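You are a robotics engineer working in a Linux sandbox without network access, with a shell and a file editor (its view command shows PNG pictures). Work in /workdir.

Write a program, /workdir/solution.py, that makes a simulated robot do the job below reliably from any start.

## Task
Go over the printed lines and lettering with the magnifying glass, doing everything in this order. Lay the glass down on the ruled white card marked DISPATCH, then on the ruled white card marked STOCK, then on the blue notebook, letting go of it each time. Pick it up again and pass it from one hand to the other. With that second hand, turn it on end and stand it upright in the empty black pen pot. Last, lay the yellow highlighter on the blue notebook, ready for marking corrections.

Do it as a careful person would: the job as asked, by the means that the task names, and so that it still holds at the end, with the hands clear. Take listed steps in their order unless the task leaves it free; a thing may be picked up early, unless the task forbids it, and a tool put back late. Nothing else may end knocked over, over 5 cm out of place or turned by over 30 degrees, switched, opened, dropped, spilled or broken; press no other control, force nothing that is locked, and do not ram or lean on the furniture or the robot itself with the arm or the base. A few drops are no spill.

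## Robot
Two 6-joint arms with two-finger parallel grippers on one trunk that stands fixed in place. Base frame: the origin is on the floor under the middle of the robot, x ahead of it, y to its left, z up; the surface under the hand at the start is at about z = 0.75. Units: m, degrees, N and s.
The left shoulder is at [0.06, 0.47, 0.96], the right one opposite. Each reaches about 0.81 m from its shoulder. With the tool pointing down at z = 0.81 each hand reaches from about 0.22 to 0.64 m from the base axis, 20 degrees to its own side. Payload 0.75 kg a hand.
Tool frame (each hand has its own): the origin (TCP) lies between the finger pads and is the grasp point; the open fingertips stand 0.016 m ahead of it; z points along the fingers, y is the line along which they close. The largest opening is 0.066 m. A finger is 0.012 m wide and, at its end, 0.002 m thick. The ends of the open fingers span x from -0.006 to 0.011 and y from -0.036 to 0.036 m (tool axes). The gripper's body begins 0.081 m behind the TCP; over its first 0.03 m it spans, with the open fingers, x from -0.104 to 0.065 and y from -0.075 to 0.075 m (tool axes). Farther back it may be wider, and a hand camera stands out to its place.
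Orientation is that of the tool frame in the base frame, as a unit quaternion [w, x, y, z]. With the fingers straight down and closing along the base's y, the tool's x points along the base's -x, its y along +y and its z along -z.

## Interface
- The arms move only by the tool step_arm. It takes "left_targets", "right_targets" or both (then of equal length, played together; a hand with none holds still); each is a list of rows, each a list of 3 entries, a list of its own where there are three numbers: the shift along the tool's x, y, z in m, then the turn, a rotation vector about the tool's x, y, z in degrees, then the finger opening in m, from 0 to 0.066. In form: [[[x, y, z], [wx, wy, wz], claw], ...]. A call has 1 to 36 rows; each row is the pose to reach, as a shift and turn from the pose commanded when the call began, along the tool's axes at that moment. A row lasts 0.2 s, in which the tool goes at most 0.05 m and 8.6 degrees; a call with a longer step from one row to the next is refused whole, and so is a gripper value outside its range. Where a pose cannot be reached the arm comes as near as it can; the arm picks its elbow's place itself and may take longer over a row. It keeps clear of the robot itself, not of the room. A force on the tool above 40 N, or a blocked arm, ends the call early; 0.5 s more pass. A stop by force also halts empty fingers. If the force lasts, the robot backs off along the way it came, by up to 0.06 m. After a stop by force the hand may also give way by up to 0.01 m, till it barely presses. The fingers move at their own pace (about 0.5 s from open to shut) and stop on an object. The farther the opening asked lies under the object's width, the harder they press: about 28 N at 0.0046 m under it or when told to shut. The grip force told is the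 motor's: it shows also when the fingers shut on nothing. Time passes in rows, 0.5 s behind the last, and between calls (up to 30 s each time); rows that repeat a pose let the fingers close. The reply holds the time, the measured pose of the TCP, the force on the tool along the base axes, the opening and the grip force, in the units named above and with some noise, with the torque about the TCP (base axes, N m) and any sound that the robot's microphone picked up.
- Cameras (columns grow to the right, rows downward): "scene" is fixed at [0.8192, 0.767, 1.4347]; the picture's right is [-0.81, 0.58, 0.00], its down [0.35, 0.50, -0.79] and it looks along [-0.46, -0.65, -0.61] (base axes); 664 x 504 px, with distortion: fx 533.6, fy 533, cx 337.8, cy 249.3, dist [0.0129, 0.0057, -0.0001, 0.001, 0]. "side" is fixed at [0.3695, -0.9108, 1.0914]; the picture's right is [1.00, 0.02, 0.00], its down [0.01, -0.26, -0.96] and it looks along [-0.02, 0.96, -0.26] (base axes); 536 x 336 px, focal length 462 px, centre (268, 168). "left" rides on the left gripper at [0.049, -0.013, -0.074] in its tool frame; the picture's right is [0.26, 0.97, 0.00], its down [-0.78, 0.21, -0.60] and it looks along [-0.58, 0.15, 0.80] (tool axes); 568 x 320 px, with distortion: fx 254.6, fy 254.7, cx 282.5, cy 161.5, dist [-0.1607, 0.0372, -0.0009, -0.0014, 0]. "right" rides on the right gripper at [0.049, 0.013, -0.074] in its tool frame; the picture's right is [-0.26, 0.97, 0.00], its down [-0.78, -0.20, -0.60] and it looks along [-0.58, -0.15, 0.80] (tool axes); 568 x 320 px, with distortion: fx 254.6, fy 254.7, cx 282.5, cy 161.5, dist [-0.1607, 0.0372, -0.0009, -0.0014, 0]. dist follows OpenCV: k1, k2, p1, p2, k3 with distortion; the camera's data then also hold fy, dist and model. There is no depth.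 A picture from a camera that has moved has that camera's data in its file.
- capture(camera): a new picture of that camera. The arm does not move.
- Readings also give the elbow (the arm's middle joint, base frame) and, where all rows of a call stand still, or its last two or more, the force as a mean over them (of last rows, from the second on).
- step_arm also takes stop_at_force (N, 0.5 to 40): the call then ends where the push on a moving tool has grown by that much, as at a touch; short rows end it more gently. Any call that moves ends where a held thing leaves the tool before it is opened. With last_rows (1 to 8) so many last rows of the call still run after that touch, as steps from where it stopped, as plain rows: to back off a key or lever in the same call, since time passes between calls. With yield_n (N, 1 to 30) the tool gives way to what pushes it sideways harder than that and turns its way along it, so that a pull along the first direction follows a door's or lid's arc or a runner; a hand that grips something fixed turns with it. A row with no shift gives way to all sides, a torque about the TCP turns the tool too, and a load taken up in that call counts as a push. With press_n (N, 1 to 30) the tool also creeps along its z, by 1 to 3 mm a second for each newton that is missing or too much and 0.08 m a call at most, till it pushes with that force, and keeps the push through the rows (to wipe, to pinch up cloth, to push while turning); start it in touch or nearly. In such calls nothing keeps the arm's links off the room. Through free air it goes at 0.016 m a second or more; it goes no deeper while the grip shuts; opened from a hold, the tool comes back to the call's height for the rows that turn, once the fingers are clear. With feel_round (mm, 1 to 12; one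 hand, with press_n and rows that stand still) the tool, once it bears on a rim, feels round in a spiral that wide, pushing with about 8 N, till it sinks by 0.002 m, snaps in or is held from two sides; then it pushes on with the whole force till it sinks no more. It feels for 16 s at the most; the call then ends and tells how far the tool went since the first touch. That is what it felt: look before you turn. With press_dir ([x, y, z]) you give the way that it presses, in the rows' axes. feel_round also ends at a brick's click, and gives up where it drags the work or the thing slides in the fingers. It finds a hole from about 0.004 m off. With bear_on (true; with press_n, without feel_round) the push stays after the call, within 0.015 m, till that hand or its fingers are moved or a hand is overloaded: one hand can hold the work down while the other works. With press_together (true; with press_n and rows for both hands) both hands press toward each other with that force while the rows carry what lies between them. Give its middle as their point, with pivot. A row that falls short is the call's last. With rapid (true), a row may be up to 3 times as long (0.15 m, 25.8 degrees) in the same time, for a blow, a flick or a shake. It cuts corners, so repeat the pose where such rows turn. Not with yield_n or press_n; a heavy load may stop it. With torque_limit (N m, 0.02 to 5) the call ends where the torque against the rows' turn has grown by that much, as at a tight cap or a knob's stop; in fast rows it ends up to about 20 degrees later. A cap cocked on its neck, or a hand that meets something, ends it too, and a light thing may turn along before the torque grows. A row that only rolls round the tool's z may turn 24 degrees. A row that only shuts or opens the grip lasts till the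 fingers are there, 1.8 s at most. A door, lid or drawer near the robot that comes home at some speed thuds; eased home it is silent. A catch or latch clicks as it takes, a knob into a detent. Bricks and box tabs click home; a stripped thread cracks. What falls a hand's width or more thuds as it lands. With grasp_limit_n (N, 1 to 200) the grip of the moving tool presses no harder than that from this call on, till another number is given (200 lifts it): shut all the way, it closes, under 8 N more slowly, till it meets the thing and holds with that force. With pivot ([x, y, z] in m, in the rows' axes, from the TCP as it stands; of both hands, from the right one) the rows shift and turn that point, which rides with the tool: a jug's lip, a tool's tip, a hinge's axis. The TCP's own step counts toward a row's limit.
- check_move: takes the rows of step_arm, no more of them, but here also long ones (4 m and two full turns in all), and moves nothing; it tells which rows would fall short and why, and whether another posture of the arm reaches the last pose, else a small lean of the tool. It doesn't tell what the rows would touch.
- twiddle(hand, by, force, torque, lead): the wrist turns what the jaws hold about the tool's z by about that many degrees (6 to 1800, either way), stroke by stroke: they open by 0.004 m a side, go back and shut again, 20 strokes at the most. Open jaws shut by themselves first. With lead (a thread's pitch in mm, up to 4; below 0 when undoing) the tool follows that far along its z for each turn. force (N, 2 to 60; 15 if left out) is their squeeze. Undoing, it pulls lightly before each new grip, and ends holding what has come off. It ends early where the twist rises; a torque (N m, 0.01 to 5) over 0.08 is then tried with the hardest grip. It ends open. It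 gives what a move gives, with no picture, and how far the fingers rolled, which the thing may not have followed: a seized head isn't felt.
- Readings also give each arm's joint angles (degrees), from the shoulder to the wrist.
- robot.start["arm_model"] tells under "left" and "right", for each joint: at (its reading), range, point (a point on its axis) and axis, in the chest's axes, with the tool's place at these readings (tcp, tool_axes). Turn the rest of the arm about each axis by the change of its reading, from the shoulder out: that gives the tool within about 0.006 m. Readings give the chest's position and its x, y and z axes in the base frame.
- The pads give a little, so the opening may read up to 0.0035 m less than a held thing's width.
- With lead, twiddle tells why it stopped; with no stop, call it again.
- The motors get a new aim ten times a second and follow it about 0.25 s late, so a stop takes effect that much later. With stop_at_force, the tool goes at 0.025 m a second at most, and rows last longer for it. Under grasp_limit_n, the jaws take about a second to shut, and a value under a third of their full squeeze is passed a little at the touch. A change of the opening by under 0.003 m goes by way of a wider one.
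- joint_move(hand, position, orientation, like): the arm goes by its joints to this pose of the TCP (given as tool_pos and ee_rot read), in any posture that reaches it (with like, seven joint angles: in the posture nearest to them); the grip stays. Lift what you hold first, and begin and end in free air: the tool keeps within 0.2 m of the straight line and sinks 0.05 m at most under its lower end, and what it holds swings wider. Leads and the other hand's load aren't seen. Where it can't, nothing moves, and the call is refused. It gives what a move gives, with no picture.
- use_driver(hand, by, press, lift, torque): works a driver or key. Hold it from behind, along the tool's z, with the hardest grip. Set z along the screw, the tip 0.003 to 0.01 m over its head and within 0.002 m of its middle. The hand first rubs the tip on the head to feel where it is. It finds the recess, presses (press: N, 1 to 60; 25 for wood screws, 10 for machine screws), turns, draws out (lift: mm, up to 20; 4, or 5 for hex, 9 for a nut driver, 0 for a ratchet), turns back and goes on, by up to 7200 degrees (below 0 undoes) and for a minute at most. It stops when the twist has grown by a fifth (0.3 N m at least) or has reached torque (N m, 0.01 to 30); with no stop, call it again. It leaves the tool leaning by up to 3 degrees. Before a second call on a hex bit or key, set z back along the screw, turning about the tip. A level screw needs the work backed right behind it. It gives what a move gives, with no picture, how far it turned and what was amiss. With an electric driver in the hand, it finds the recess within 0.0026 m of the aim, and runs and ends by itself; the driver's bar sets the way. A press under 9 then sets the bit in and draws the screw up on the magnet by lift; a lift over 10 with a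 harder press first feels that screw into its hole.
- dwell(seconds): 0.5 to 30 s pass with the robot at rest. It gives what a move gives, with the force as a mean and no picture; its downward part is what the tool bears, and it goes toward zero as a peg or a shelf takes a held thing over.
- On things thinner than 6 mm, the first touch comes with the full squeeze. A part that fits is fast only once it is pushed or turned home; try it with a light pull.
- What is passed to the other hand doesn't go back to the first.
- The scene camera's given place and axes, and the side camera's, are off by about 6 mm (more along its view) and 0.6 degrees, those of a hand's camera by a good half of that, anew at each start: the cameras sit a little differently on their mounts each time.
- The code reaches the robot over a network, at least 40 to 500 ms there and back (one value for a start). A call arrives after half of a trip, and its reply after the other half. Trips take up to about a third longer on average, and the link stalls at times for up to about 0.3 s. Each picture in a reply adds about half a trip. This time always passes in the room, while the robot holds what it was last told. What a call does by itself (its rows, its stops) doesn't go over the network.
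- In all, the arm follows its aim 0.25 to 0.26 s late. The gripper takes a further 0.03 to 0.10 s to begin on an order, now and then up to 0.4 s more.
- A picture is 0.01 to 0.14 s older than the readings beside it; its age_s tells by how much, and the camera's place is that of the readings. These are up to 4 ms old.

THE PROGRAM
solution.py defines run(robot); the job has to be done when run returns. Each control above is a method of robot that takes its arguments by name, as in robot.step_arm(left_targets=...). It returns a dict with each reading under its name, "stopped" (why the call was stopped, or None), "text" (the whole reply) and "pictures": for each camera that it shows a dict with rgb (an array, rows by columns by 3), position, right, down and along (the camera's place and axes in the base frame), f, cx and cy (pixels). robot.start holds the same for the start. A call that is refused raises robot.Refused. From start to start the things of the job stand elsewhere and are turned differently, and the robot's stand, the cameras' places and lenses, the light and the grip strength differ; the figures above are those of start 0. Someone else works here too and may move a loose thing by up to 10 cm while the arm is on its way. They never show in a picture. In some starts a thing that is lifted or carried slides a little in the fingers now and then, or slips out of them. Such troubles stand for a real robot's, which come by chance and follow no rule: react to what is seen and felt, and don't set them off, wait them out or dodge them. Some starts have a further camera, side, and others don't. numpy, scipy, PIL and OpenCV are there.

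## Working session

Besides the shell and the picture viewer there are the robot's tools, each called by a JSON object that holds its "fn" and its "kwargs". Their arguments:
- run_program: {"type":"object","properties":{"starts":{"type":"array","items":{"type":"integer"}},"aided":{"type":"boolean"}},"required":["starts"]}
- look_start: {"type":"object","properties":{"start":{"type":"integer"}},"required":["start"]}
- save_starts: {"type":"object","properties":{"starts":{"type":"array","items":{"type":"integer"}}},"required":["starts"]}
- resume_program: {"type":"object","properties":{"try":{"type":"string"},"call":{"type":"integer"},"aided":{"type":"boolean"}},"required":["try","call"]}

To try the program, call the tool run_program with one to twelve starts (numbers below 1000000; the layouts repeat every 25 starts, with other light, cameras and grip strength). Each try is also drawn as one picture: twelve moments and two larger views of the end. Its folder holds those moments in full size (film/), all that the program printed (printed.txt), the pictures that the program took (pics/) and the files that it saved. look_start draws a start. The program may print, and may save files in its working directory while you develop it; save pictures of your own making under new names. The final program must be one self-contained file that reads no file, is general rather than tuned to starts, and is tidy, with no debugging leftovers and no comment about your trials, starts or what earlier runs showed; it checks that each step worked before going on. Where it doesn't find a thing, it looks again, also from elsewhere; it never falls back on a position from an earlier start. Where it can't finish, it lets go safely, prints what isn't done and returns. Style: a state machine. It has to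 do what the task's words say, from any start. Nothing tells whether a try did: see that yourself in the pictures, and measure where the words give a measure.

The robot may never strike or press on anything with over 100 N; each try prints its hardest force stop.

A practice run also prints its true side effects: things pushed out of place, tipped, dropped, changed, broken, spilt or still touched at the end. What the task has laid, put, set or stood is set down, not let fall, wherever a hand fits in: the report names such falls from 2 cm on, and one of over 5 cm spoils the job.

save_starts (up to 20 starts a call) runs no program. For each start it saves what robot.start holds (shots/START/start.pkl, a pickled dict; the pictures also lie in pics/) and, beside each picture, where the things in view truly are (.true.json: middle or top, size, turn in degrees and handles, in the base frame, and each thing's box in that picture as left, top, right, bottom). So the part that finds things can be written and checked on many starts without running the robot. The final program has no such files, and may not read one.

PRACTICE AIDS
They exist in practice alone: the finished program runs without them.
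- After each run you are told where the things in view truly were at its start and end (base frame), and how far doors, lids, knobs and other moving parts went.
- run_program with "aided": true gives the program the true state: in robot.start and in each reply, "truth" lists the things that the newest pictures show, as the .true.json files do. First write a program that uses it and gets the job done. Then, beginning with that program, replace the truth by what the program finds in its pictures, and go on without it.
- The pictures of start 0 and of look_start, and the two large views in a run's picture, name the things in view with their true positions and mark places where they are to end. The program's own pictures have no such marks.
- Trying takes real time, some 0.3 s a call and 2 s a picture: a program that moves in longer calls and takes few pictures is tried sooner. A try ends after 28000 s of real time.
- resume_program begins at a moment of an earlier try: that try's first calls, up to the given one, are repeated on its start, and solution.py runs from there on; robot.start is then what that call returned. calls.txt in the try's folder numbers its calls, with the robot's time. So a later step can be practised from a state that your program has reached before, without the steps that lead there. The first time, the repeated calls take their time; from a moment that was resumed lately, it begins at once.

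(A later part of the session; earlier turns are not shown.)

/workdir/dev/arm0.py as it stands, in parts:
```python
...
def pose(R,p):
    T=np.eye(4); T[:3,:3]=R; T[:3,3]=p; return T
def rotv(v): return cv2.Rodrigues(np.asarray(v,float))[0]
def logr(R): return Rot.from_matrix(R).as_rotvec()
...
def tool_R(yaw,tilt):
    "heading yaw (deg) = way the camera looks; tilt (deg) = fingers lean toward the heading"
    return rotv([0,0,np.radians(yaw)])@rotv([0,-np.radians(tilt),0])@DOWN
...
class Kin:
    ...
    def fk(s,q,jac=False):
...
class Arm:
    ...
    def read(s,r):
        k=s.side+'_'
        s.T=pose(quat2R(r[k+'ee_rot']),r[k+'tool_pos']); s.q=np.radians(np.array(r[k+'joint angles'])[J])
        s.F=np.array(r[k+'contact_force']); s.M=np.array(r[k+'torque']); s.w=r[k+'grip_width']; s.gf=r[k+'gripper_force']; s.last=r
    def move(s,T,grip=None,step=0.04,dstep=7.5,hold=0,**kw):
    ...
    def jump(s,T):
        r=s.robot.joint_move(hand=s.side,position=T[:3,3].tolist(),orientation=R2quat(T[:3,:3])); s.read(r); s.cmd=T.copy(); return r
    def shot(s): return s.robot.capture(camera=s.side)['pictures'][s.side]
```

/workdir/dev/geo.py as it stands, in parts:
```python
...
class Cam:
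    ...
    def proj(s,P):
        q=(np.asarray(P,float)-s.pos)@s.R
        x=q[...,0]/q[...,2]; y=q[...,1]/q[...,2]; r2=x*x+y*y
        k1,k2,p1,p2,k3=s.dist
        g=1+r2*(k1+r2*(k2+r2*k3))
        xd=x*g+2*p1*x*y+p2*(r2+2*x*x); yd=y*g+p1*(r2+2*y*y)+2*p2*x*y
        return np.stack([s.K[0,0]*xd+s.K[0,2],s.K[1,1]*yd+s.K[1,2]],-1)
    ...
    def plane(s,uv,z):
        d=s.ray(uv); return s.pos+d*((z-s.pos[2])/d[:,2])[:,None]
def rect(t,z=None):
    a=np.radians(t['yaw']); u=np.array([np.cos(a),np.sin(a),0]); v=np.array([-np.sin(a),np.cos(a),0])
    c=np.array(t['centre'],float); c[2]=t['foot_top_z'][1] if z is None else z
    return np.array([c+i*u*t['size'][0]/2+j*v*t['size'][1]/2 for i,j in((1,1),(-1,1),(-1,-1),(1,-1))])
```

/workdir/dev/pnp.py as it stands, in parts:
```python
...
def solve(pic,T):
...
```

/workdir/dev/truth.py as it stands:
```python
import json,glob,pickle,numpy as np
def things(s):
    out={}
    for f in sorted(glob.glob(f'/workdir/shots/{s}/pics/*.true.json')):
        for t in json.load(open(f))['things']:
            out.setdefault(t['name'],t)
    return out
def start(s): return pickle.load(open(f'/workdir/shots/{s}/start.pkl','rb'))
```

View /workdir/view/a.png

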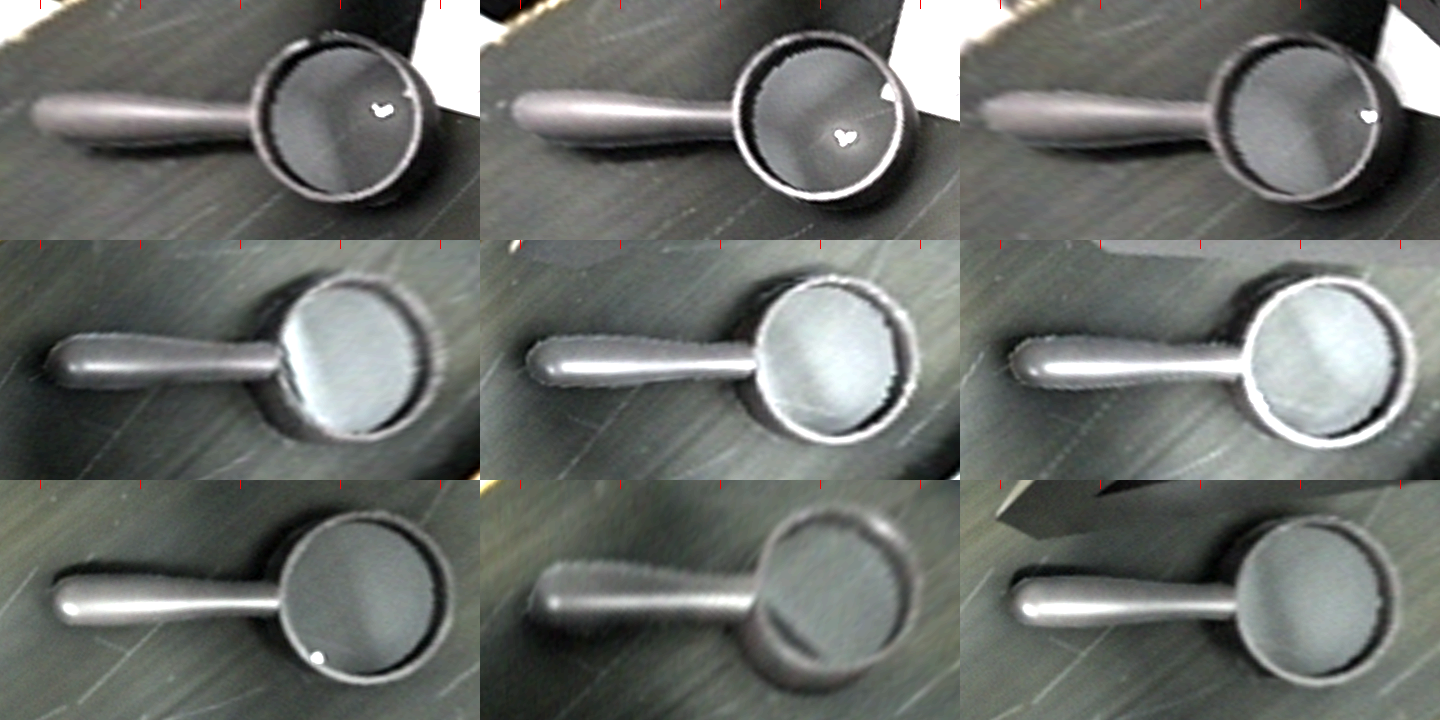

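```bash
cd /workdir; cat >> dev/arm0.py <<'E'
np.set_printoptions(suppress=True,linewidth=200,precision=4)
def log(*a):
    with open('log.txt','a') as f: print(*a,file=f)
def truth(robot,cam='scene'):
    r=robot.capture(camera=cam); return {t['name']:t for t in r['truth']}
def up(T,dz):
    T=T.copy(); T[2,3]+=dz; return T
def settle(a,T,n=2,tol=0.002,z=True):
    for i in range(n):
        e=T[:3,3]-a.T[:3,3]; w=logr(T[:3,:3]@a.T[:3,:3].T)
        if not z: e[2]=0
        if np.linalg.norm(e)<tol and np.linalg.norm(w)<0.012: break
        a.move(pose(rotv(w)@a.cmd[:3,:3],a.cmd[:3,3]+e))
def touch(a,dz,force=5,step=0.004):
    c=a.cmd.copy(); r=a.move(up(c,-dz),step=step,stop_at_force=force)
    if r['stopped']: a.cmd=c.copy(); a.cmd[2,3]=a.T[2,3]
    return r['stopped']
def st(a,tag=''): log(tag,'t',a.last['time'],'p',a.T[:3,3],'cmd-p',np.round((a.cmd-a.T)[:3,3]*1000,1),'rot',np.round(np.degrees(logr(a.cmd[:3,:3]@a.T[:3,:3].T)),1),'F',a.F,'w',a.w,a.gf)
def mg(robot,cam='scene',name='magnifying glass'):
    t=truth(robot,cam).get(name)
    log('   ',name,{k:t[k] for k in('centre','yaw','tilt','foot_top_z','handles') if k in t} if t else None); return t
E
cat > solution.py <<'E'
import sys; sys.path.insert(0,'/workdir/dev')
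from arm0 import *
def run(robot):
    L=Arm(robot,'left'); R=Arm(robot,'right')
    R.jump(pose(tool_R(0,0),[0.35,-0.4,1.0]))
    L.jump(pose(tool_R(0,0),[0.35,0.3,1.0]))
    for tilt,back in ((0,0.02),(0,0.048),(35,0.02),(35,0.048),(35,0.0)):
        t=mg(robot); a=np.radians(t['yaw']); u=np.array([np.cos(a),np.sin(a),0])
        log('==== tilt',tilt,'back',back)
        p=np.array(t['centre'])-u*(back+0.009*np.tan(np.radians(tilt))); p[2]=0.768
        G=pose(tool_R(t['yaw'],tilt),p)
        L.move(up(G,0.12),grip=0.05); L.move(up(G,0.04)); st(L,'above'); settle(L,up(G,0.04),z=False); st(L,'settled')
        L.shot()
        log(touch(L,0.07)); st(L,'touch'); z0=L.T[2,3]
        for k in range(8):
            L.move(up(L.cmd,0.004 if k else 0.008)); st(L,'  rise')
            if L.T[2,3]>z0+0.001: break
        L.move(L.cmd,grip=0); st(L,'shut'); mg(robot,'left')
        L.move(up(L.cmd,0.12)); st(L,'lifted'); mg(robot,'left')
        L.read(robot.dwell(seconds=3)); mg(robot,'scene')
        L.move(up(L.cmd,-0.09)); st(L,'above')
        log(touch(L,0.07)); st(L,'touch'); mg(robot,'left')
        L.move(L.cmd,grip=0.04); st(L,'open')
        L.move(up(L.cmd,0.14)); L.jump(pose(tool_R(0,0),[0.35,0.3,1.0]))
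    mg(robot)
E
```

```text
(no output)
```

{"fn": "run_program", "kwargs": {"starts": [13], "aided": true}}

```text
start 13: the program ran to its end; ended at 123 s after 102 calls; force stops 0; side effects: none; picture: runs/005_start13/film.png
truly, at the start (base frame, m): magnifying glass middle [0.312, 0.075, 0.759], turned -24.0 degrees; dispatch card middle [0.542, 0.136, 0.75], turned -169.0 degrees; index card middle [0.323, 0.199, 0.75], turned 106.0 degrees; notebook middle [0.332, -0.204, 0.756], turned -98.0 degrees; pen pot middle [0.454, 0.283, 0.799], turned -66.0 degrees; highlighter middle [0.411, -0.346, 0.758], turned -156.0 degrees; letter scale tare button middle [0.529, -0.12, 0.769], slid to -0.0 (shut 0.0, open 0.002); letter scale middle [0.615, -0.065, 0.759], turned -90.0 degrees
truly, at the end (base frame, m): magnifying glass middle [0.355, 0.121, 0.759], turned -49.0 degrees; dispatch card middle [0.542, 0.136, 0.75], turned -169.0 degrees; index card middle [0.325, 0.203, 0.75], turned 108.0 degrees; notebook middle [0.332, -0.204, 0.756], turned -98.0 degrees; pen pot middle [0.454, 0.283, 0.799], turned -66.0 degrees; highlighter middle [0.411, -0.346, 0.758], turned -156.0 degrees; letter scale tare button middle [0.529, -0.12, 0.769], slid to -0.0 (shut 0.0, open 0.002); letter tray middle [0.685, -0.3, 0.782], turned -90.0 degrees
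truly, parts that move: letter scale tare button slides from 0 (shut) to 2 (open) mm: -0 at the start, -0 to -0 on the way, -0 at the end
```

```bash
cd /workdir; cat $(ls -d runs/* | tail -1)/log.txt | sed 's/the force on the tool changed.*//; s/magnifying glass//' | cut -c1-170
```

```text
     {'centre': [0.312, 0.075, 0.759], 'yaw': -24.0, 'tilt': 0, 'foot_top_z': [0.75, 0.768], 'handles': [[0.269, 0.095, 0.759]]}
==== tilt 0 back 0.02
above t 6.3 p [0.2936 0.0838 0.8062] cmd-p [ 0.1 -0.7  1.8] rot [-0.4 -0.3 -0.1] F [ 1.3 -2.6  4.8] w 0.0498 0.0
settled t 6.3 p [0.2936 0.0838 0.8062] cmd-p [ 0.1 -0.7  1.8] rot [-0.4 -0.3 -0.1] F [ 1.3 -2.6  4.8] w 0.0498 0.0
stopped in row 13 (left hand): 
touch t 9.5 p [0.2932 0.0845 0.7672] cmd-p [ 0.5 -1.4  0. ] rot [-0.2 -0.2  0.2] F [-2.5  3.5  0.7] w 0.0497 0.1
  rise t 10.3 p [0.2915 0.0874 0.7674] cmd-p [ 2.2 -4.3  7.8] rot [-1.1 -0.8  0.1] F [-2.   3.1 -3.9] w 0.0499 0.1
  rise t 11.1 p [0.2908 0.0883 0.7682] cmd-p [ 2.9 -5.2 11. ] rot [-1.4 -0.9  0.1] F [-1.5  1.9 -7.7] w 0.0499 0.0
  rise t 11.9 p [0.2902 0.089  0.7706] cmd-p [ 3.5 -5.9 12.6] rot [-1.6 -1.1  0.1] F [-0.3  1.2 -8.6] w 0.0499 0.0
shut t 12.9 p [0.2902 0.0884 0.7711] cmd-p [ 3.5 -5.3 12.1] rot [-1.6 -1.3  0.2] F [-1.  -0.5 -3.4] w 0.0202 28.9
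     {'centre': [0.317, 0.086, 0.76], 'yaw': -29.0, 'tilt': 1, 'foot_top_z': [0.75, 0.769], 'handles': [[0.275, 0.109, 0.759]]}
lifted t 14.3 p [0.2919 0.0868 0.8858] cmd-p [ 1.8 -3.7 17.4] rot [-1.6 -1.4  0.2] F [-0.9  0.2 -8.8] w 0.0202 29.0
     {'centre': [0.318, 0.084, 0.875], 'yaw': -29.0, 'tilt': 1, 'foot_top_z': [0.864, 0.885], 'handles': [[0.276, 0.107, 0.874]]}
     {'centre': [0.319, 0.083, 0.876], 'yaw': -29.0, 'tilt': 1, 'foot_top_z': [0.866, 0.886], 'handles': [[0.277, 0.106, 0.876]]}
above t 19.4 p [0.2945 0.0821 0.8202] cmd-p [-0.8  1.  -7. ] rot [ 0.4 -0.1  0.1] F [ 1.4 -1.7  4.8] w 0.0205 28.2
stopped in row 15 (left hand): 
touch t 22.9 p [0.2948 0.0814 0.771 ] cmd-p [-1.1  1.7  0. ] rot [ 0.6 -0.   0.2] F [-0.3  1.6 -0.3] w 0.0204 29.5
     {'centre': [0.322, 0.079, 0.759], 'yaw': -28.0, 'tilt': 0, 'foot_top_z': [0.75, 0.768], 'handles': [[0.28, 0.101, 0.759]]}
open t 24.1 p [0.2948 0.0814 0.771 ] cmd-p [-1.1  1.7  0. ] rot [ 0.6 -0.   0.2] F [ 0.6 -1.4  0.7] w 0.0401 0.2
     {'centre': [0.322, 0.079, 0.759], 'yaw': -28.0, 'tilt': 0, 'foot_top_z': [0.75, 0.768], 'handles': [[0.28, 0.101, 0.759]]}
==== tilt 0 back 0.048
above t 29.8 p [0.2799 0.1018 0.8083] cmd-p [-0.3 -0.3 -0.3] rot [-0.3 -0.2 -0.1] F [ 1.5 -3.   4.6] w 0.0501 0.1
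settled t 29.8 p [0.2799 0.1018 0.8083] cmd-p [-0.3 -0.3 -0.3] rot [-0.3 -0.2 -0.1] F [ 1.5 -3.   4.6] w 0.0501 0.1
stopped in row 12 (left hand): 
touch t 33.0 p [0.2791 0.1025 0.7673] cmd-p [ 0.5 -1.   0. ] rot [-0.2 -0.2  0.2] F [ 0.9 -0.4  1.6] w 0.0497 0.0
  rise t 33.8 p [0.2777 0.1053 0.7675] cmd-p [ 1.9 -3.8  7.8] rot [-1.  -0.6  0. ] F [ 2.7 -3.1 -6.5] w 0.0501 0.0
  rise t 34.6 p [0.2767 0.107  0.7678] cmd-p [ 2.9 -5.5 11.5] rot [-1.5 -0.9  0. ] F [ 1.   0.3 -8.8] w 0.0501 0.1
  rise t 35.4 p [0.2762 0.1074 0.7716] cmd-p [ 3.4 -5.9 11.7] rot [-1.7 -1.   0. ] F [-0.5 -0.2 -9. ] w 0.05 0.1
shut t 36.4 p [0.2771 0.1073 0.7725] cmd-p [ 2.5 -5.8 10.8] rot [-1.6 -0.9  0.1] F [ 0.6  0.6 -2. ] w 0.0249 28.9
     {'centre': [0.328, 0.089, 0.759], 'yaw': -31.0, 'tilt': 1, 'foot_top_z': [0.749, 0.769], 'handles': [[0.287, 0.114, 0.759]]}
lifted t 37.8 p [0.2771 0.1054 0.8897] cmd-p [ 2.5 -3.9 13.6] rot [-1.9 -0.8  0. ] F [ 0.3  1.1 -8.9] w 0.0243 28.7
     {'centre': [0.328, 0.092, 0.86], 'yaw': -27.0, 'tilt': 16, 'foot_top_z': [0.825, 0.896], 'handles': [[0.287, 0.113, 0.873]]}
     {'centre': [0.328, 0.091, 0.862], 'yaw': -27.0, 'tilt': 16, 'foot_top_z': [0.826, 0.897], 'handles': [[0.288, 0.112, 0.875]]}
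above t 42.8 p [0.2797 0.0996 0.8197] cmd-p [-0.1  1.9 -6.4] rot [0.2 0.2 0.1] F [ 0.8 -2.3  3.8] w 0.0243 28.8
stopped in row 15 (left hand): 
touch t 46.4 p [0.2805 0.0982 0.7724] cmd-p [-0.9  3.3  0. ] rot [0.6 0.3 0.1] F [-3.   3.4  1.1] w 0.0243 28.6
     {'centre': [0.334, 0.083, 0.759], 'yaw': -28.0, 'tilt': 1, 'foot_top_z': [0.75, 0.769], 'handles': [[0.292, 0.105, 0.759]]}
open t 47.5 p [0.2805 0.0982 0.7724] cmd-p [-0.9  3.3  0. ] rot [0.6 0.3 0.1] F [ 0.3 -0.2 -0.3] w 0.0405 0.0
     {'centre': [0.334, 0.083, 0.759], 'yaw': -28.0, 'tilt': 0, 'foot_top_z': [0.75, 0.768], 'handles': [[0.292, 0.105, 0.759]]}
==== tilt 35 back 0.02
above t 53.2 p [0.312  0.0974 0.8074] cmd-p [-1.2 -2.1  0.6] rot [-0.1 -0.1 -0.5] F [ 0.6 -1.9  3.1] w 0.0501 0.1
settled t 54.0 p [0.3104 0.0957 0.8052] cmd-p [-0.8 -2.4  2.8] rot [-0.3 -0.2 -0.5] F [ 0.4 -0.1  4. ] w 0.0501 0.2
stopped in row 8 (left hand): 
touch t 56.4 p [0.3081 0.0972 0.7794] cmd-p [ 1.5 -3.9  0. ] rot [-0.9 -0.7 -0.2] F [ 1.8 -3.8 -3.5] w 0.0501 0.1
  rise t 57.2 p [0.3066 0.0998 0.7816] cmd-p [ 3.  -6.5  5.8] rot [-1.9 -1.2 -0.2] F [ 4.2 -4.5 -9.1] w 0.0501 0.1
shut t 58.2 p [0.3067 0.0988 0.7841] cmd-p [ 2.9 -5.5  3.3] rot [-1.7 -1.   0. ] F [ 2.6 -6.3 -7.2] w 0.0 20.2
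     {'centre': [0.342, 0.098, 0.759], 'yaw': -38.0, 'tilt': 0, 'foot_top_z': [0.75, 0.768], 'handles': [[0.304, 0.127, 0.759]]}
lifted t 59.5 p [0.3074 0.0992 0.8991] cmd-p [ 2.2 -5.9  8.3] rot [-2.3 -1.1  0.2] F [ 0.5  0.3 -8.4] w 0.0 20.5
     {'centre': [0.342, 0.098, 0.759], 'yaw': -38.0, 'tilt': 0, 'foot_top_z': [0.75, 0.768], 'handles': [[0.304, 0.127, 0.759]]}
     {'centre': [0.342, 0.098, 0.759], 'yaw': -38.0, 'tilt': 0, 'foot_top_z': [0.75, 0.768], 'handles': [[0.304, 0.127, 0.759]]}
above t 64.6 p [0.3094 0.095  0.8289] cmd-p [  0.2  -1.7 -11.5] rot [-0.1 -0.3 -0.6] F [ 0.6 -2.1  4.4] w 0.0 20.6
stopped in row 14 (left hand): 
touch t 68.0 p [0.3096 0.0948 0.7823] cmd-p [-0.  -1.5  0. ] rot [-0.6  0.1  0.1] F [ 1.4  1.1 -0.1] w 0.0 20.7
     {'centre': [0.342, 0.098, 0.759], 'yaw': -38.0, 'tilt': 0, 'foot_top_z': [0.75, 0.768], 'handles': [[0.304, 0.127, 0.759]]}
open t 69.1 p [0.3086 0.0955 0.7819] cmd-p [ 1.  -2.2  0.4] rot [-0.9 -0.1  0.1] F [ 3.2 -7.5 -1.6] w 0.04 0.1
     {'centre': [0.349, 0.114, 0.759], 'yaw': -45.0, 'tilt': 0, 'foot_top_z': [0.75, 0.768], 'handles': [[0.315, 0.148, 0.759]]}
==== tilt 35 back 0.048
above t 76.4 p [0.3115 0.1522 0.8089] cmd-p [-0.9  0.2 -0.9] rot [ 0.  -0.4 -0.3] F [2.4 0.6 3.6] w 0.0501 0.0
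settled t 76.4 p [0.3115 0.1522 0.8089] cmd-p [-0.9  0.2 -0.9] rot [ 0.  -0.4 -0.3] F [2.4 0.6 3.6] w 0.0501 0.0
stopped in row 13 (left hand): 
touch t 79.7 p [0.309  0.1555 0.7646] cmd-p [ 1.6 -3.1  0. ] rot [-0.6 -0.6 -0.5] F [ 0.   0.6 -4.2] w 0.0503 0.8
  rise t 80.5 p [0.3073 0.157  0.7667] cmd-p [ 3.3 -4.6  5.9] rot [-1.5 -1.  -0.2] F [  4.2  -6.3 -10.4] w 0.0498 0.1
shut t 81.5 p [0.3061 0.157  0.7671] cmd-p [ 4.5 -4.6  5.5] rot [-1.4 -1.2  0.1] F [ 3.2 -3.5 -2. ] w 0.0235 28.9
     {'centre': [0.355, 0.12, 0.76], 'yaw': -50.0, 'tilt': 0, 'foot_top_z': [0.75, 0.769], 'handles': [[0.325, 0.157, 0.759]]}
lifted t 83.5 p [0.3077 0.1573 0.8801] cmd-p [ 2.9 -4.9 12.5] rot [-2.1 -1.3  0.2] F [ 1.   0.7 -9.9] w 0.0236 29.0
     {'centre': [0.345, 0.131, 0.859], 'yaw': -50.0, 'tilt': 6, 'foot_top_z': [0.84, 0.878], 'handles': [[0.315, 0.168, 0.863]]}
     {'centre': [0.346, 0.13, 0.86], 'yaw': -50.0, 'tilt': 6, 'foot_top_z': [0.841, 0.879], 'handles': [[0.315, 0.167, 0.865]]}
above t 89.0 p [0.3087 0.1537 0.8072] cmd-p [ 1.9 -1.3 -4.6] rot [ 0.  -0.7 -0.7] F [1.5 0.6 2. ] w 0.0236 28.6
stopped in row 11 (left hand): 
touch t 91.7 p [0.3059 0.1577 0.7685] cmd-p [ 4.7 -5.3  0. ] rot [-1.4 -1.1  0.1] F [-0.1 -2.5 -8.6] w 0.0236 29.6
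     {'centre': [0.355, 0.122, 0.76], 'yaw': -49.0, 'tilt': 1, 'foot_top_z': [0.75, 0.771], 'handles': [[0.324, 0.158, 0.761]]}
open t 93.7 p [0.305  0.1566 0.7683] cmd-p [ 5.6 -4.2  0.2] rot [-1.  -1.2  0.3] F [ 0.4 -1.8  0.5] w 0.0393 0.1
     {'centre': [0.355, 0.121, 0.759], 'yaw': -49.0, 'tilt': 0, 'foot_top_z': [0.75, 0.768], 'handles': [[0.324, 0.157, 0.759]]}
==== tilt 35 back 0.0
above t 101.8 p [0.3528 0.1292 0.8084] cmd-p [-1.9 -3.4 -0.4] rot [-0.3 -0.3 -0.1] F [ 2.1 -3.1  5.6] w 0.0505 0.1
settled t 104.4 p [0.3491 0.1275 0.8054] cmd-p [-1.9 -8.6  2.6] rot [-1.1 -1.4  0.2] F [-6.2  8.3  2.5] w 0.0505 0.1
None
touch t 105.3 p [0.3494 0.1274 0.8056] cmd-p [ -2.2  -8.5 -67.6] rot [-1.1 -1.4  0.2] F [-4.5  5.2  4.6] w 0.0505 0.1
  rise t 106.1 p [0.3461 0.1295 0.8031] cmd-p [  1.1 -10.6 -57.1] rot [-2.1 -2.   0.3] F [-0.2  4.8 -4.5] w 0.0505 0.0
  rise t 106.9 p [0.3453 0.1295 0.8033] cmd-p [  1.9 -10.6 -53.3] rot [-2.5 -2.3  0. ] F [ 0.5  1.9 -7.7] w 0.0505 0.2
  rise t 107.8 p [0.3447 0.1294 0.8072] cmd-p [  2.5 -10.5 -53.2] rot [-2.5 -2.2  0.3] F [ 0.   1.7 -9.5] w 0.0505 0.1
shut t 109.0 p [0.3448 0.1287 0.8077] cmd-p [  2.4  -9.8 -53.7] rot [-2.3 -2.3  0.3] F [ 0.   0.3 -7.2] w 0.0 19.7
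     {'centre': [0.355, 0.121, 0.759], 'yaw': -49.0, 'tilt': 0, 'foot_top_z': [0.75, 0.768], 'handles': [[0.324, 0.157, 0.759]]}
lifted t 110.4 p [0.3492 0.1261 0.9253] cmd-p [ -2.   -7.2 -51.3] rot [-2.2 -2.5  0.3] F [ 0.1  0.5 -8.8] w 0.0 20.3
     {'centre': [0.355, 0.121, 0.759], 'yaw': -49.0, 'tilt': 0, 'foot_top_z': [0.75, 0.768], 'handles': [[0.324, 0.157, 0.759]]}
     {'centre': [0.355, 0.121, 0.759], 'yaw': -49.0, 'tilt': 0, 'foot_top_z': [0.75, 0.768], 'handles': [[0.324, 0.157, 0.759]]}
above t 115.5 p [0.3516 0.1243 0.8551] cmd-p [ -4.4  -5.4 -71.1] rot [-1.1 -1.   0.2] F [ 0.4 -2.7  5.5] w 0.0 20.1
None
touch t 118.9 p [0.3513 0.1247 0.8038] cmd-p [ -4.1  -5.8 -89.8] rot [-0.9 -1.4  0.1] F [-1.  -1.5  5.9] w 0.0 19.4
     {'centre': [0.355, 0.121, 0.759], 'yaw': -49.0, 'tilt': 0, 'foot_top_z': [0.75, 0.768], 'handles': [[0.324, 0.157, 0.759]]}
open t 120.0 p [0.3508 0.1245 0.8035] cmd-p [ -3.6  -5.6 -89.5] rot [-1.  -1.5  0.1] F [-1.1  0.7  2.5] w 0.0402 0.1
     {'centre': [0.355, 0.121, 0.759], 'yaw': -49.0, 'tilt': 0, 'foot_top_z': [0.75, 0.768], 'handles': [[0.324, 0.157, 0.759]]}
```

```bash
cd /workdir/dev; cat > fit1.py <<'E'
from pnp import *
import sys
np.set_printoptions(suppress=True,linewidth=200,precision=2)
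def grav(kin,q):
    F,Jm,P=kin.fk(q,True); A=Jm[3:].T
    # rough masses: upper arm, forearm, wrist+gripper
    coms=[((P[1]+P[2])/2,0.8,1),((P[2]+P[4])/2,0.8,2),(P[4]*0.8+F[:3,3]*0.2,0.2,4),(P[4]*0.45+F[:3,3]*0.55-0.012*F[:3,0],0.5,5)]
    t=np.zeros(6)
    for c,m,k in coms:
        for j in range(k+1): t[j]+=A[j]@np.cross(c-P[j],[0,0,-9.8*m])
    return t
for f in sys.argv[1:]:
    D=pickle.load(open(f+'/log.pkl','rb')); kin=Kin(D['start'],'left'); T=D['truth']
    names=['dispatch card','index card','notebook']; C=np.array([T[n]['centre'] for n in names])
    L=[l for l in D['log'] if 'E' in l and len(l['E'])>100]
    for l in L:
        l['id']=np.argmin([np.min(np.abs(np.linalg.norm(l['E'][:,None,:2]-np.concatenate([np.linspace(rect(T[n])[i],rect(T[n])[(i+1)%4],30) for i in range(4)])[None,:,:2],axis=2)),1) for n in names],0)
        l['g']=grav(kin,l['q']); l['F0']=kin.fk(l['q']); c0=Cam(l['pic']); l['X']=np.linalg.inv(l['T'])@pose(c0.R,c0.pos); l['c']=c0
    print(f,len(L))
    def dq(x,l,kind):
        d=x[6:12].copy()
        if 'c' in kind: d+=x[12:18]*l['g']/np.array([1,5,3,0.5,0.5,0.1])
        if 'b' in kind: d+=x[18:24]*np.tanh(l['g']/0.02)*np.array([0,0,0,1,1,1])
        if 'd' in kind: d+=x[24:30]*np.tanh((l['q']-l['qc']-np.radians([0,1.3,0.5,0,0,0]))/0.002)
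        return d
    def r1(x,l,kind):
        Tc=kin.fk(l['q']+dq(x,l,kind))@np.linalg.inv(l['F0'])@l['T']@l['X']@pose(rotv(x[:3]),x[3:6]); c=l['c']; c.R=Tc[:3,:3]; c.pos=Tc[:3,3]
        m=x[30:42].reshape(3,4)[l['id']]; P=l['E'][:,:3]-C[l['id']]
        P=P*(1+m[:,3:]*np.array([1,1,0]))+np.c_[m[:,0]-m[:,2]*P[:,1],m[:,1]+m[:,2]*P[:,0],0*m[:,0]]+C[l['id']]
        return np.sum((c.proj(P)-l['E'][:,3:5])*l['E'][:,5:7],1)
    for kind in ('','c','b','d','cb','cbd'):
        sig=np.r_[[0.006]*3,[0.004]*3,[0.04]*6,[0.02]*18,[0.0004,0.0004,0.006,0.01]*3]
        o=least_squares(lambda x:np.concatenate([r1(x,l,kind) for l in L]+[x/sig]),np.zeros(42),loss='soft_l1',x_scale=sig); x=o.x
        print(kind,'rms %.2f'%np.sqrt(np.mean(o.fun[:-42]**2)),'mount',np.degrees(x[:3]),x[3:6]*1000,'dq',np.degrees(x[6:12]),*[(k,np.degrees(x[12+6*i:18+6*i])) for i,k in enumerate('cbd') if k in kind])
    print('scale',x[33:42:4])
E
python3 fit1.py ../runs/004_start0 ../runs/004_start4 ../runs/004_start5 | sed 's/array//g'
```

```text
../runs/004_start0 17
 rms 0.25 mount [0.14 0.09 0.14] [-1.47  0.49  3.8 ] dq [ 0.05  0.01  0.03 -0.75  1.52  0.17]
c rms 0.23 mount [0.19 0.11 0.11] [-1.43  1.16  3.16] dq [ 0.02  0.83  0.13 -0.78  1.54  0.09] ('c', ([-0.  , -0.27, -0.6 , -0.35, -0.08,  0.54]))
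b rms 0.24 mount [0.17 0.09 0.14] [-1.45  0.73  3.59] dq [ 0.02  0.03  0.05 -0.74  1.48  0.15] ('b', ([-0.  ,  0.  , -0.  , -0.02, -0.01,  0.07]))
d rms 0.25 mount [0.14 0.08 0.16] [-1.49  0.45  3.94] dq [ 0.04  0.03  0.02 -0.74  1.48  0.21] ('d', ([ 0.01,  0.03,  0.02,  0.  , -0.  , -0.01]))
cb rms 0.23 mount [0.19 0.1  0.12] [-1.39  1.25  3.1 ] dq [ 0.03  0.92  0.03 -0.78  1.54  0.11] ('c', ([ 0.  , -0.3 , -0.55, -0.32, -0.14,  0.06])) ('b', ([ 0.  ,  0.  ,  0.  , -0.02,  0.01,  0.13]))
cbd rms 0.23 mount [0.2  0.11 0.13] [-1.48  1.51  2.83] dq [ 0.07  1.08 -0.28 -0.78  1.5   0.15] ('c', ([ 0.  , -0.36, -0.28, -0.43, -0.18,  0.1 ])) ('b', ([ 0.  , -0.  , -0.  , -0.02,  0.  ,  0.09])) ('d', ([ 0.03, -0.  ,  0.01,  0.03,  0.01,  0.  ]))
scale [ 0.  0. -0.]
../runs/004_start4 8
 rms 0.57 mount [-0.28 -0.32 -0.12] [ 1.98 -2.    5.22] dq [ 0.27  0.11 -0.71 -1.12  2.68 -2.89]
c rms 0.53 mount [-0.4  -0.3  -0.09] [ 2.19 -0.8   1.04] dq [ 0.07  2.13 -1.68 -1.13  2.71 -3.65] ('c', ([-0.  , -0.87, -0.22, -0.56, -0.18, -0.05]))
b rms 0.59 mount [-0.35 -0.31 -0.14] [ 1.91 -3.13  4.98] dq [ 0.29  0.12 -1.07 -1.17  2.95 -2.88] ('b', ([ 0.  , -0.  ,  0.  ,  0.05,  0.1 , -0.48]))
d rms 0.57 mount [-0.16 -0.29 -0.11] [ 1.95 -2.7   7.36] dq [ 0.26 -0.16 -0.7  -1.02  2.76 -2.95] ('d', ([-0.01,  0.03, -0.  ,  0.06,  0.04,  0.03]))
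cb rms 0.51 mount [-0.41 -0.32 -0.1 ] [ 2.1  -0.63  1.01] dq [ 0.06  2.08 -1.99 -1.11  2.67 -3.61] ('c', ([-0.  , -0.88,  0.14, -0.28, -0.22,  0.03])) ('b', ([-0.  , -0.  ,  0.  , -0.07,  0.01,  0.  ]))
cbd rms 0.50 mount [-0.3  -0.38 -0.12] [ 2.54 -0.45  2.68] dq [ 0.04  2.05 -2.72 -1.03  2.41 -3.69] ('c', ([ 0.  , -0.98,  1.14, -0.67, -0.65,  0.09])) ('b', ([-0.  , -0.  ,  0.  , -0.11, -0.03,  0.26])) ('d', ([ 0.03, -0.  , -0.  ,  0.12,  0.05, -0.04]))
scale [0.01 0.01 0.01]
../runs/004_start5 16
 rms 0.23 mount [ 0.27 -0.08 -0.11] [ 1.25 -0.81  0.22] dq [-1.14 -0.14 -0.05  3.54  0.29  0.59]
c rms 0.22 mount [ 0.27 -0.08 -0.11] [ 1.25 -0.53 -0.27] dq [-1.15 -0.1  -0.05  3.54  0.24  0.59] ('c', ([-0.  ,  0.03,  0.02, -0.08, -0.07, -0.5 ]))
b rms 0.22 mount [ 0.26 -0.08 -0.11] [ 1.25 -0.68 -0.13] dq [-1.18 -0.09 -0.04  3.54  0.28  0.59] ('b', ([ 0.  ,  0.  , -0.  , -0.  , -0.01, -0.13]))
d rms 0.22 mount [ 0.26 -0.07 -0.12] [ 1.27 -0.82  0.04] dq [-1.15 -0.09 -0.09  3.54  0.31  0.56] ('d', ([-0.01,  0.01, -0.01, -0.01, -0.02, -0.01]))
cb rms 0.22 mount [ 0.26 -0.08 -0.11] [ 1.25 -0.56 -0.28] dq [-1.17 -0.11 -0.    3.54  0.24  0.59] ('c', ([ 0.  ,  0.02, -0.01, -0.09, -0.02, -0.03])) ('b', ([ 0.  ,  0.  , -0.  ,  0.01, -0.01, -0.11]))
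cbd rms 0.21 mount [ 0.25 -0.07 -0.12] [ 1.3  -0.7  -0.26] dq [-1.18 -0.15  0.01  3.54  0.28  0.58] ('c', ([-0.  ,  0.06, -0.05, -0.07, -0.05, -0.03])) ('b', ([ 0.  ,  0.  , -0.  ,  0.01,  0.  , -0.12])) ('d', ([-0.01,  0.01, -0.01,  0.  , -0.02, -0.01]))
scale [0. 0. 0.]
```

```bash
cd /workdir/dev; python3 - <<'E'
from truth import *; from geo import *
def crop(s,c,name,sz=130,k=3.0,g=0.65):
    d=start(s); cam=Cam(d['pictures'][c]); t=things(s)[name]; u=cam.proj(t['centre'])
    im=cv2.getRectSubPix(cam.rgb[...,::-1].copy(),(int(sz*1.3),int(sz*1.3)),tuple(map(float,u))); im=(255*(im/255.)**g).astype(np.uint8)
    return cv2.resize(im,(400,400),interpolation=cv2.INTER_CUBIC)
a=[crop(2,'right','notebook'),crop(7,'scene','notebook'),crop(7,'scene','highlighter',80),crop(1,'right','highlighter',80)]
b=[crop(13,'scene','pen pot',90),crop(5,'scene','pen pot',90),crop(13,'left','pen pot',110),crop(9,'left','pen pot',110)]
cv2.imwrite('../view/a.png',np.vstack([np.hstack(a),np.hstack(b)]))
# shelf corner
A=np.zeros((3,3));B=np.zeros(3)
for s,uv in((0,(252,101)),(26,(207,75)),(24,(221,82)),(27,(158,75)),(6,(186,92)),(1,(249,60))):
    cam=Cam(start(s)['pictures']['scene']); d=cam.ray(uv)[0]; d/=np.linalg.norm(d); M=np.eye(3)-np.outer(d,d); A+=M; B+=M@cam.pos
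    print(s,cam.plane(uv,0.88)[0].round(3))
print(np.linalg.solve(A,B))
for s,uv in((0,(652,372)),(26,(663,362)),(3,(105,462)),(8,(470,88)),(14,(505,122)),(5,(493,110))):
    cam=Cam(start(s)['pictures']['scene']); print(s,cam.plane(uv,0.88)[0].round(3))
E
```

```text
0 [ 0.21  -0.483  0.88 ]
26 [ 0.192 -0.54   0.88 ]
24 [ 0.208 -0.519  0.88 ]
27 [ 0.206 -0.545  0.88 ]
6 [ 0.209 -0.527  0.88 ]
1 [ 0.209 -0.518  0.88 ]
[ 0.19084354 -0.55098682  0.86412796]
0 [0.219 0.631 0.88 ]
26 [0.215 0.606 0.88 ]
3 [ 0.207 -0.611  0.88 ]
8 [0.21  0.532 0.88 ]
14 [0.202 0.534 0.88 ]
5 [0.218 0.513 0.88 ]
```

View /workdir/view/a.png

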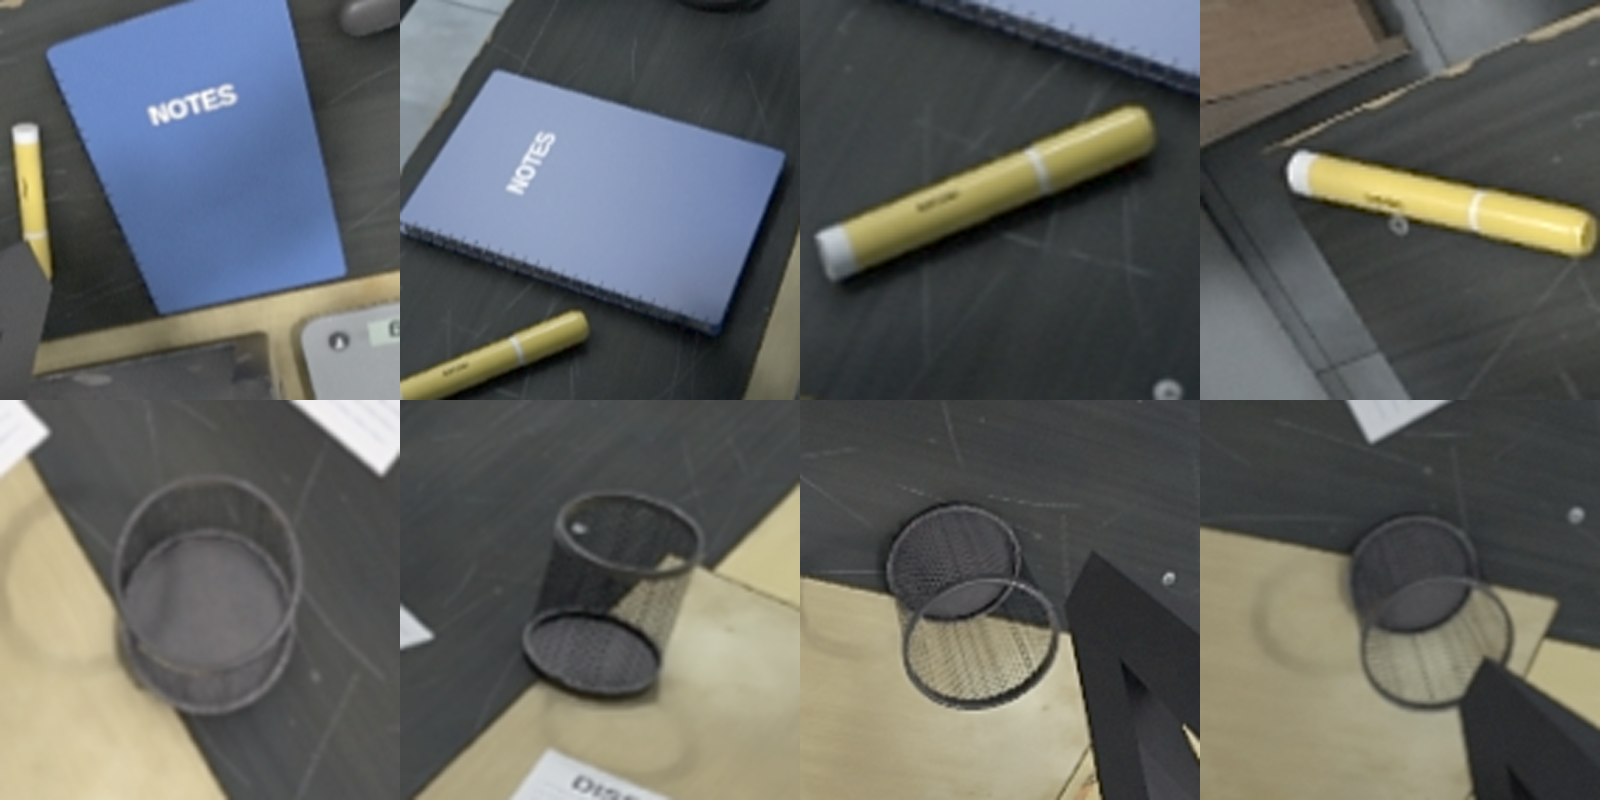

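```bash
mkdir -p /workdir/parts; cd /workdir/parts; cat > 10_base.py <<'E'
"""Go over two cards and a notebook with a magnifying glass, stand it in the pen pot, lay out the highlighter.

The arms' readings are some degrees off, so the program first calibrates both arms and the scene camera on the
cards and the notebook, whose sizes it knows.  The job itself is a state machine (class Job): every state looks
before it moves, looks again afterwards, and names the state that is to follow.
"""
import itertools
import math
from collections import namedtuple

import cv2
import numpy as np
from scipy.spatial.transform import Rotation

TABLE = 0.75
DESK = (0.14, 0.86, -0.52, 0.62)        # x and y range in which things are looked for
SHELF_FRONT, SHELF_TOP = 0.21, 0.89     # the robot's own stand
FULL_OPENING = 0.066
FINGERTIP = 0.016                       # how far the fingertips stand ahead of the TCP

CARD_SIZE = (0.127, 0.076)
BOOK_SIZE, BOOK_HEIGHT = (0.210, 0.148), 0.0125
POT_RADIUS, POT_HEIGHT, POT_FLOOR = 0.04, 0.098, 0.004
MARKER_LENGTH, MARKER_RADIUS = 0.122, 0.0085

# The glass's frame: origin in its middle, x from the handle to the lens, z along the lens's normal.
GLASS_HALF, GLASS_HEIGHT = 0.095, 0.009
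RING_AT, RING_OUTER, RING_INNER, RING_HALF = 0.0535, 0.0415, 0.0375, 0.006
HANDLE_AT = (-0.095, -0.090, -0.078, -0.050, -0.020, 0.000, 0.012)
HANDLE_HALF = (0.003, 0.009, 0.0125, 0.012, 0.0095, 0.0078, 0.0075)


# ---------------------------------------------------------------------------------------------------- geometry

def pose(rotation=None, position=(0, 0, 0)):
    result = np.eye(4)
    if rotation is not None:
        result[:3, :3] = rotation
    result[:3, 3] = position
    return result


def inverse(frame):
    return pose(frame[:3, :3].T, -frame[:3, :3].T @ frame[:3, 3])


def apply(frame, points):
    return np.asarray(points, float) @ frame[:3, :3].T + frame[:3, 3]


def shifted(frame, shift):
    return pose(frame[:3, :3], frame[:3, 3] + shift)


def raised(frame, height):
    return shifted(frame, (0, 0, height))


def backed(frame, distance):
    """The tool drawn back along its own axis."""
    return shifted(frame, -distance * frame[:3, 2])


def turn(vector):
    return cv2.Rodrigues(np.array(vector, float))[0]


def turn_vector(rotation):
    return Rotation.from_matrix(rotation).as_rotvec()


def turn_y(angle):
    c, s = math.cos(angle), math.sin(angle)
    return np.array([[c, 0, s], [0, 1, 0], [-s, 0, c]])


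def turn_z(angle):
    c, s = math.cos(angle), math.sin(angle)
    return np.array([[c, -s, 0], [s, c, 0], [0, 0, 1]])


def pointing(heading, lean=0.0):
    """Tool orientation with the fingers down and leaning toward the heading, which the hand camera faces."""
    return turn_z(heading) @ turn_y(math.pi - lean)


def lying(x, y, yaw, z):
    return pose(turn_z(yaw), (x, y, z))


def yaw_of(frame):
    return math.atan2(frame[1, 0], frame[0, 0])


def wrapped(angle, period=2 * math.pi):
    return (angle + period / 2) % period - period / 2


def apart(a, b):
    """Level distance between two frames."""
    return math.hypot(a[0, 3] - b[0, 3], a[1, 3] - b[1, 3])


def unit(vectors):
    return vectors / (np.linalg.norm(vectors, axis=-1, keepdims=True) + 1e-12)


def grid(*axes):
    return np.array(list(itertools.product(*axes)), float)


JOINTS = [0, 1, 3, 4, 5, 6]             # the third of the seven joint readings is a dummy


class Kinematics:
    """Waist, shoulder, elbow and a spherical wrist, measured off the arm model."""

    def __init__(self, start, side):
        model = start["arm_model"][side]
        chest = np.array(start["chest position"])
        points = np.array(model["point"]) + chest
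        at = np.radians(model["at"])
        self.limits = np.radians(model["range"])[JOINTS]
        self.sense = math.copysign(1, model["axis"][0][2])
        self.shoulder = points[1]
        rise = turn_z(self.sense * at[0]).T @ (points[3] - points[1])
        self.upper = np.linalg.norm(rise)
        self.crook = math.atan2(rise[0], rise[2]) - at[1]
        self.fore = np.linalg.norm(points[5] - points[3])
        self.hand = np.linalg.norm(model["tcp"] + chest - points[5])

    def chain(self, q):
        """Elbow, wrist and tool frame."""
        waist = turn_z(self.sense * q[0])
        elbow = self.shoulder + self.upper * (waist @ turn_y(q[1] + self.crook))[:, 2]
        forearm = waist @ turn_y(q[1] + q[2])
        wrist = elbow + self.fore * forearm[:, 2]
        tool = forearm @ turn_z(self.sense * q[3]) @ turn_y(q[4]) @ turn_z(self.sense * q[5])
        return elbow, wrist, pose(tool, wrist + self.hand * tool[:, 2])

    def forward(self, q):
        return self.chain(q)[2]

    def solve(self, tool, bend=1):
        """Joint angles with the wrist bent down (1) or up (-1), and the reach left over (below 0: it falls short)."""
        to_wrist = tool[:3, 3] - self.hand * tool[:3, 2] - self.shoulder
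        span = math.sqrt(to_wrist @ to_wrist)
        a, b = self.upper, self.fore
        spare = a + b - 0.006 - span
        span = min(max(span, 0.1), a + b - 0.006)
        waist = math.atan2(to_wrist[1], to_wrist[0])
        upper = (math.atan2(math.hypot(to_wrist[0], to_wrist[1]), to_wrist[2])
                 - math.acos((a * a + span * span - b * b) / (2 * a * span)))
        fore = upper + math.pi - math.acos((a * a + b * b - span * span) / (2 * a * b))
        m = (turn_z(waist) @ turn_y(fore)).T @ tool[:3, :3]
        q = np.array([self.sense * waist, upper - self.crook, fore - upper + self.crook,
                      self.sense * math.atan2(bend * m[1, 2], bend * m[0, 2]),
                      bend * math.acos(min(1.0, max(-1.0, m[2, 2]))),
                      self.sense * math.atan2(bend * m[2, 1], -bend * m[2, 0])])
        return q, spare

    def margin(self, q):
        """Angle to the nearest joint limit."""
        return min((q - self.limits[:, 0]).min(), (self.limits[:, 1] - q).min())

    def bearing(self, point):
        return math.atan2(point[1] - self.shoulder[1], point[0] - self.shoulder[0])
E
cd ../dev; cat > fing.py <<'E'
from arm0 import *
import json,glob
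ims=[]
def fingers(w):
    out=[]
    for s in (1,-1):
        P=[(x,s*(w/2+y),z) for z,xs,ys in ((0.017,(-0.007,0.012),(0,0.004)),(-0.03,(-0.02,0.02),(0,0.03)),(-0.055,(-0.025,0.025),(0,0.05))) for x in xs for y in ys]
        out.append(np.array(P))
    return out
fs=sorted(glob.glob('../runs/005_start13/pics/*left.json'))
print([f[-13:] for f in fs])
D=pickle.load(open('../runs/004_start5/log.pkl','rb')); l=D['log'][3]; c0=Cam(l['pic']); X=np.linalg.inv(l['T'])@pose(c0.R,c0.pos); print(X)
for f,w in ((None,0.066),(fs[1],0.05),(fs[2],0.02),(fs[3],0.02),(fs[5],0.05),(fs[9],0.05)):
    if f: p=json.load(open(f)); p['rgb']=cv2.imread(f[:-4]+'png')[...,::-1]
    else: p=l['pic']
    cam=Cam(p); cam.R=X[:3,:3]; cam.pos=X[:3,3]
    im=(255*(cam.rgb[...,::-1]/255.)**0.5).astype(np.uint8).copy()
    for P in fingers(w):
        q=(P-cam.pos)@cam.R; n=q[:,:2]/q[:,2:]; h=cv2.convexHull(n.astype(np.float32))[:,0]
        h=np.concatenate([np.linspace(h[i],h[(i+1)%len(h)],30) for i in range(len(h))]); h=h[np.linalg.norm(h,axis=1)<1.7]
        uv=cam.proj(np.c_[h,np.ones(len(h))]@cam.R.T+cam.pos)
        for u in uv: cv2.circle(im,(int(u[0]),int(u[1])),1,(0,0,255),-1)
    ims.append(im)
cv2.imwrite('../view/a.png',np.vstack([np.hstack(ims[:3]),np.hstack(ims[3:])]))
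E
python3 fing.py
```

```text
['000_left.json', '006_left.json', '013_left.json', '015_left.json', '021_left.json', '029_left.json', '036_left.json', '038_left.json', '044_left.json', '053_left.json', '058_left.json', '060_left.json', '066_left.json', '074_left.json', '079_left.json', '081_left.json', '087_left.json', '098_left.json', '104_left.json', '107_left.json', '112_left.json']
[[ 0.2606 -0.7751 -0.5756  0.0471]
 [ 0.9655  0.2076  0.1575 -0.0129]
 [-0.0026 -0.5967  0.8025 -0.0737]
 [ 0.      0.      0.      1.    ]]
```

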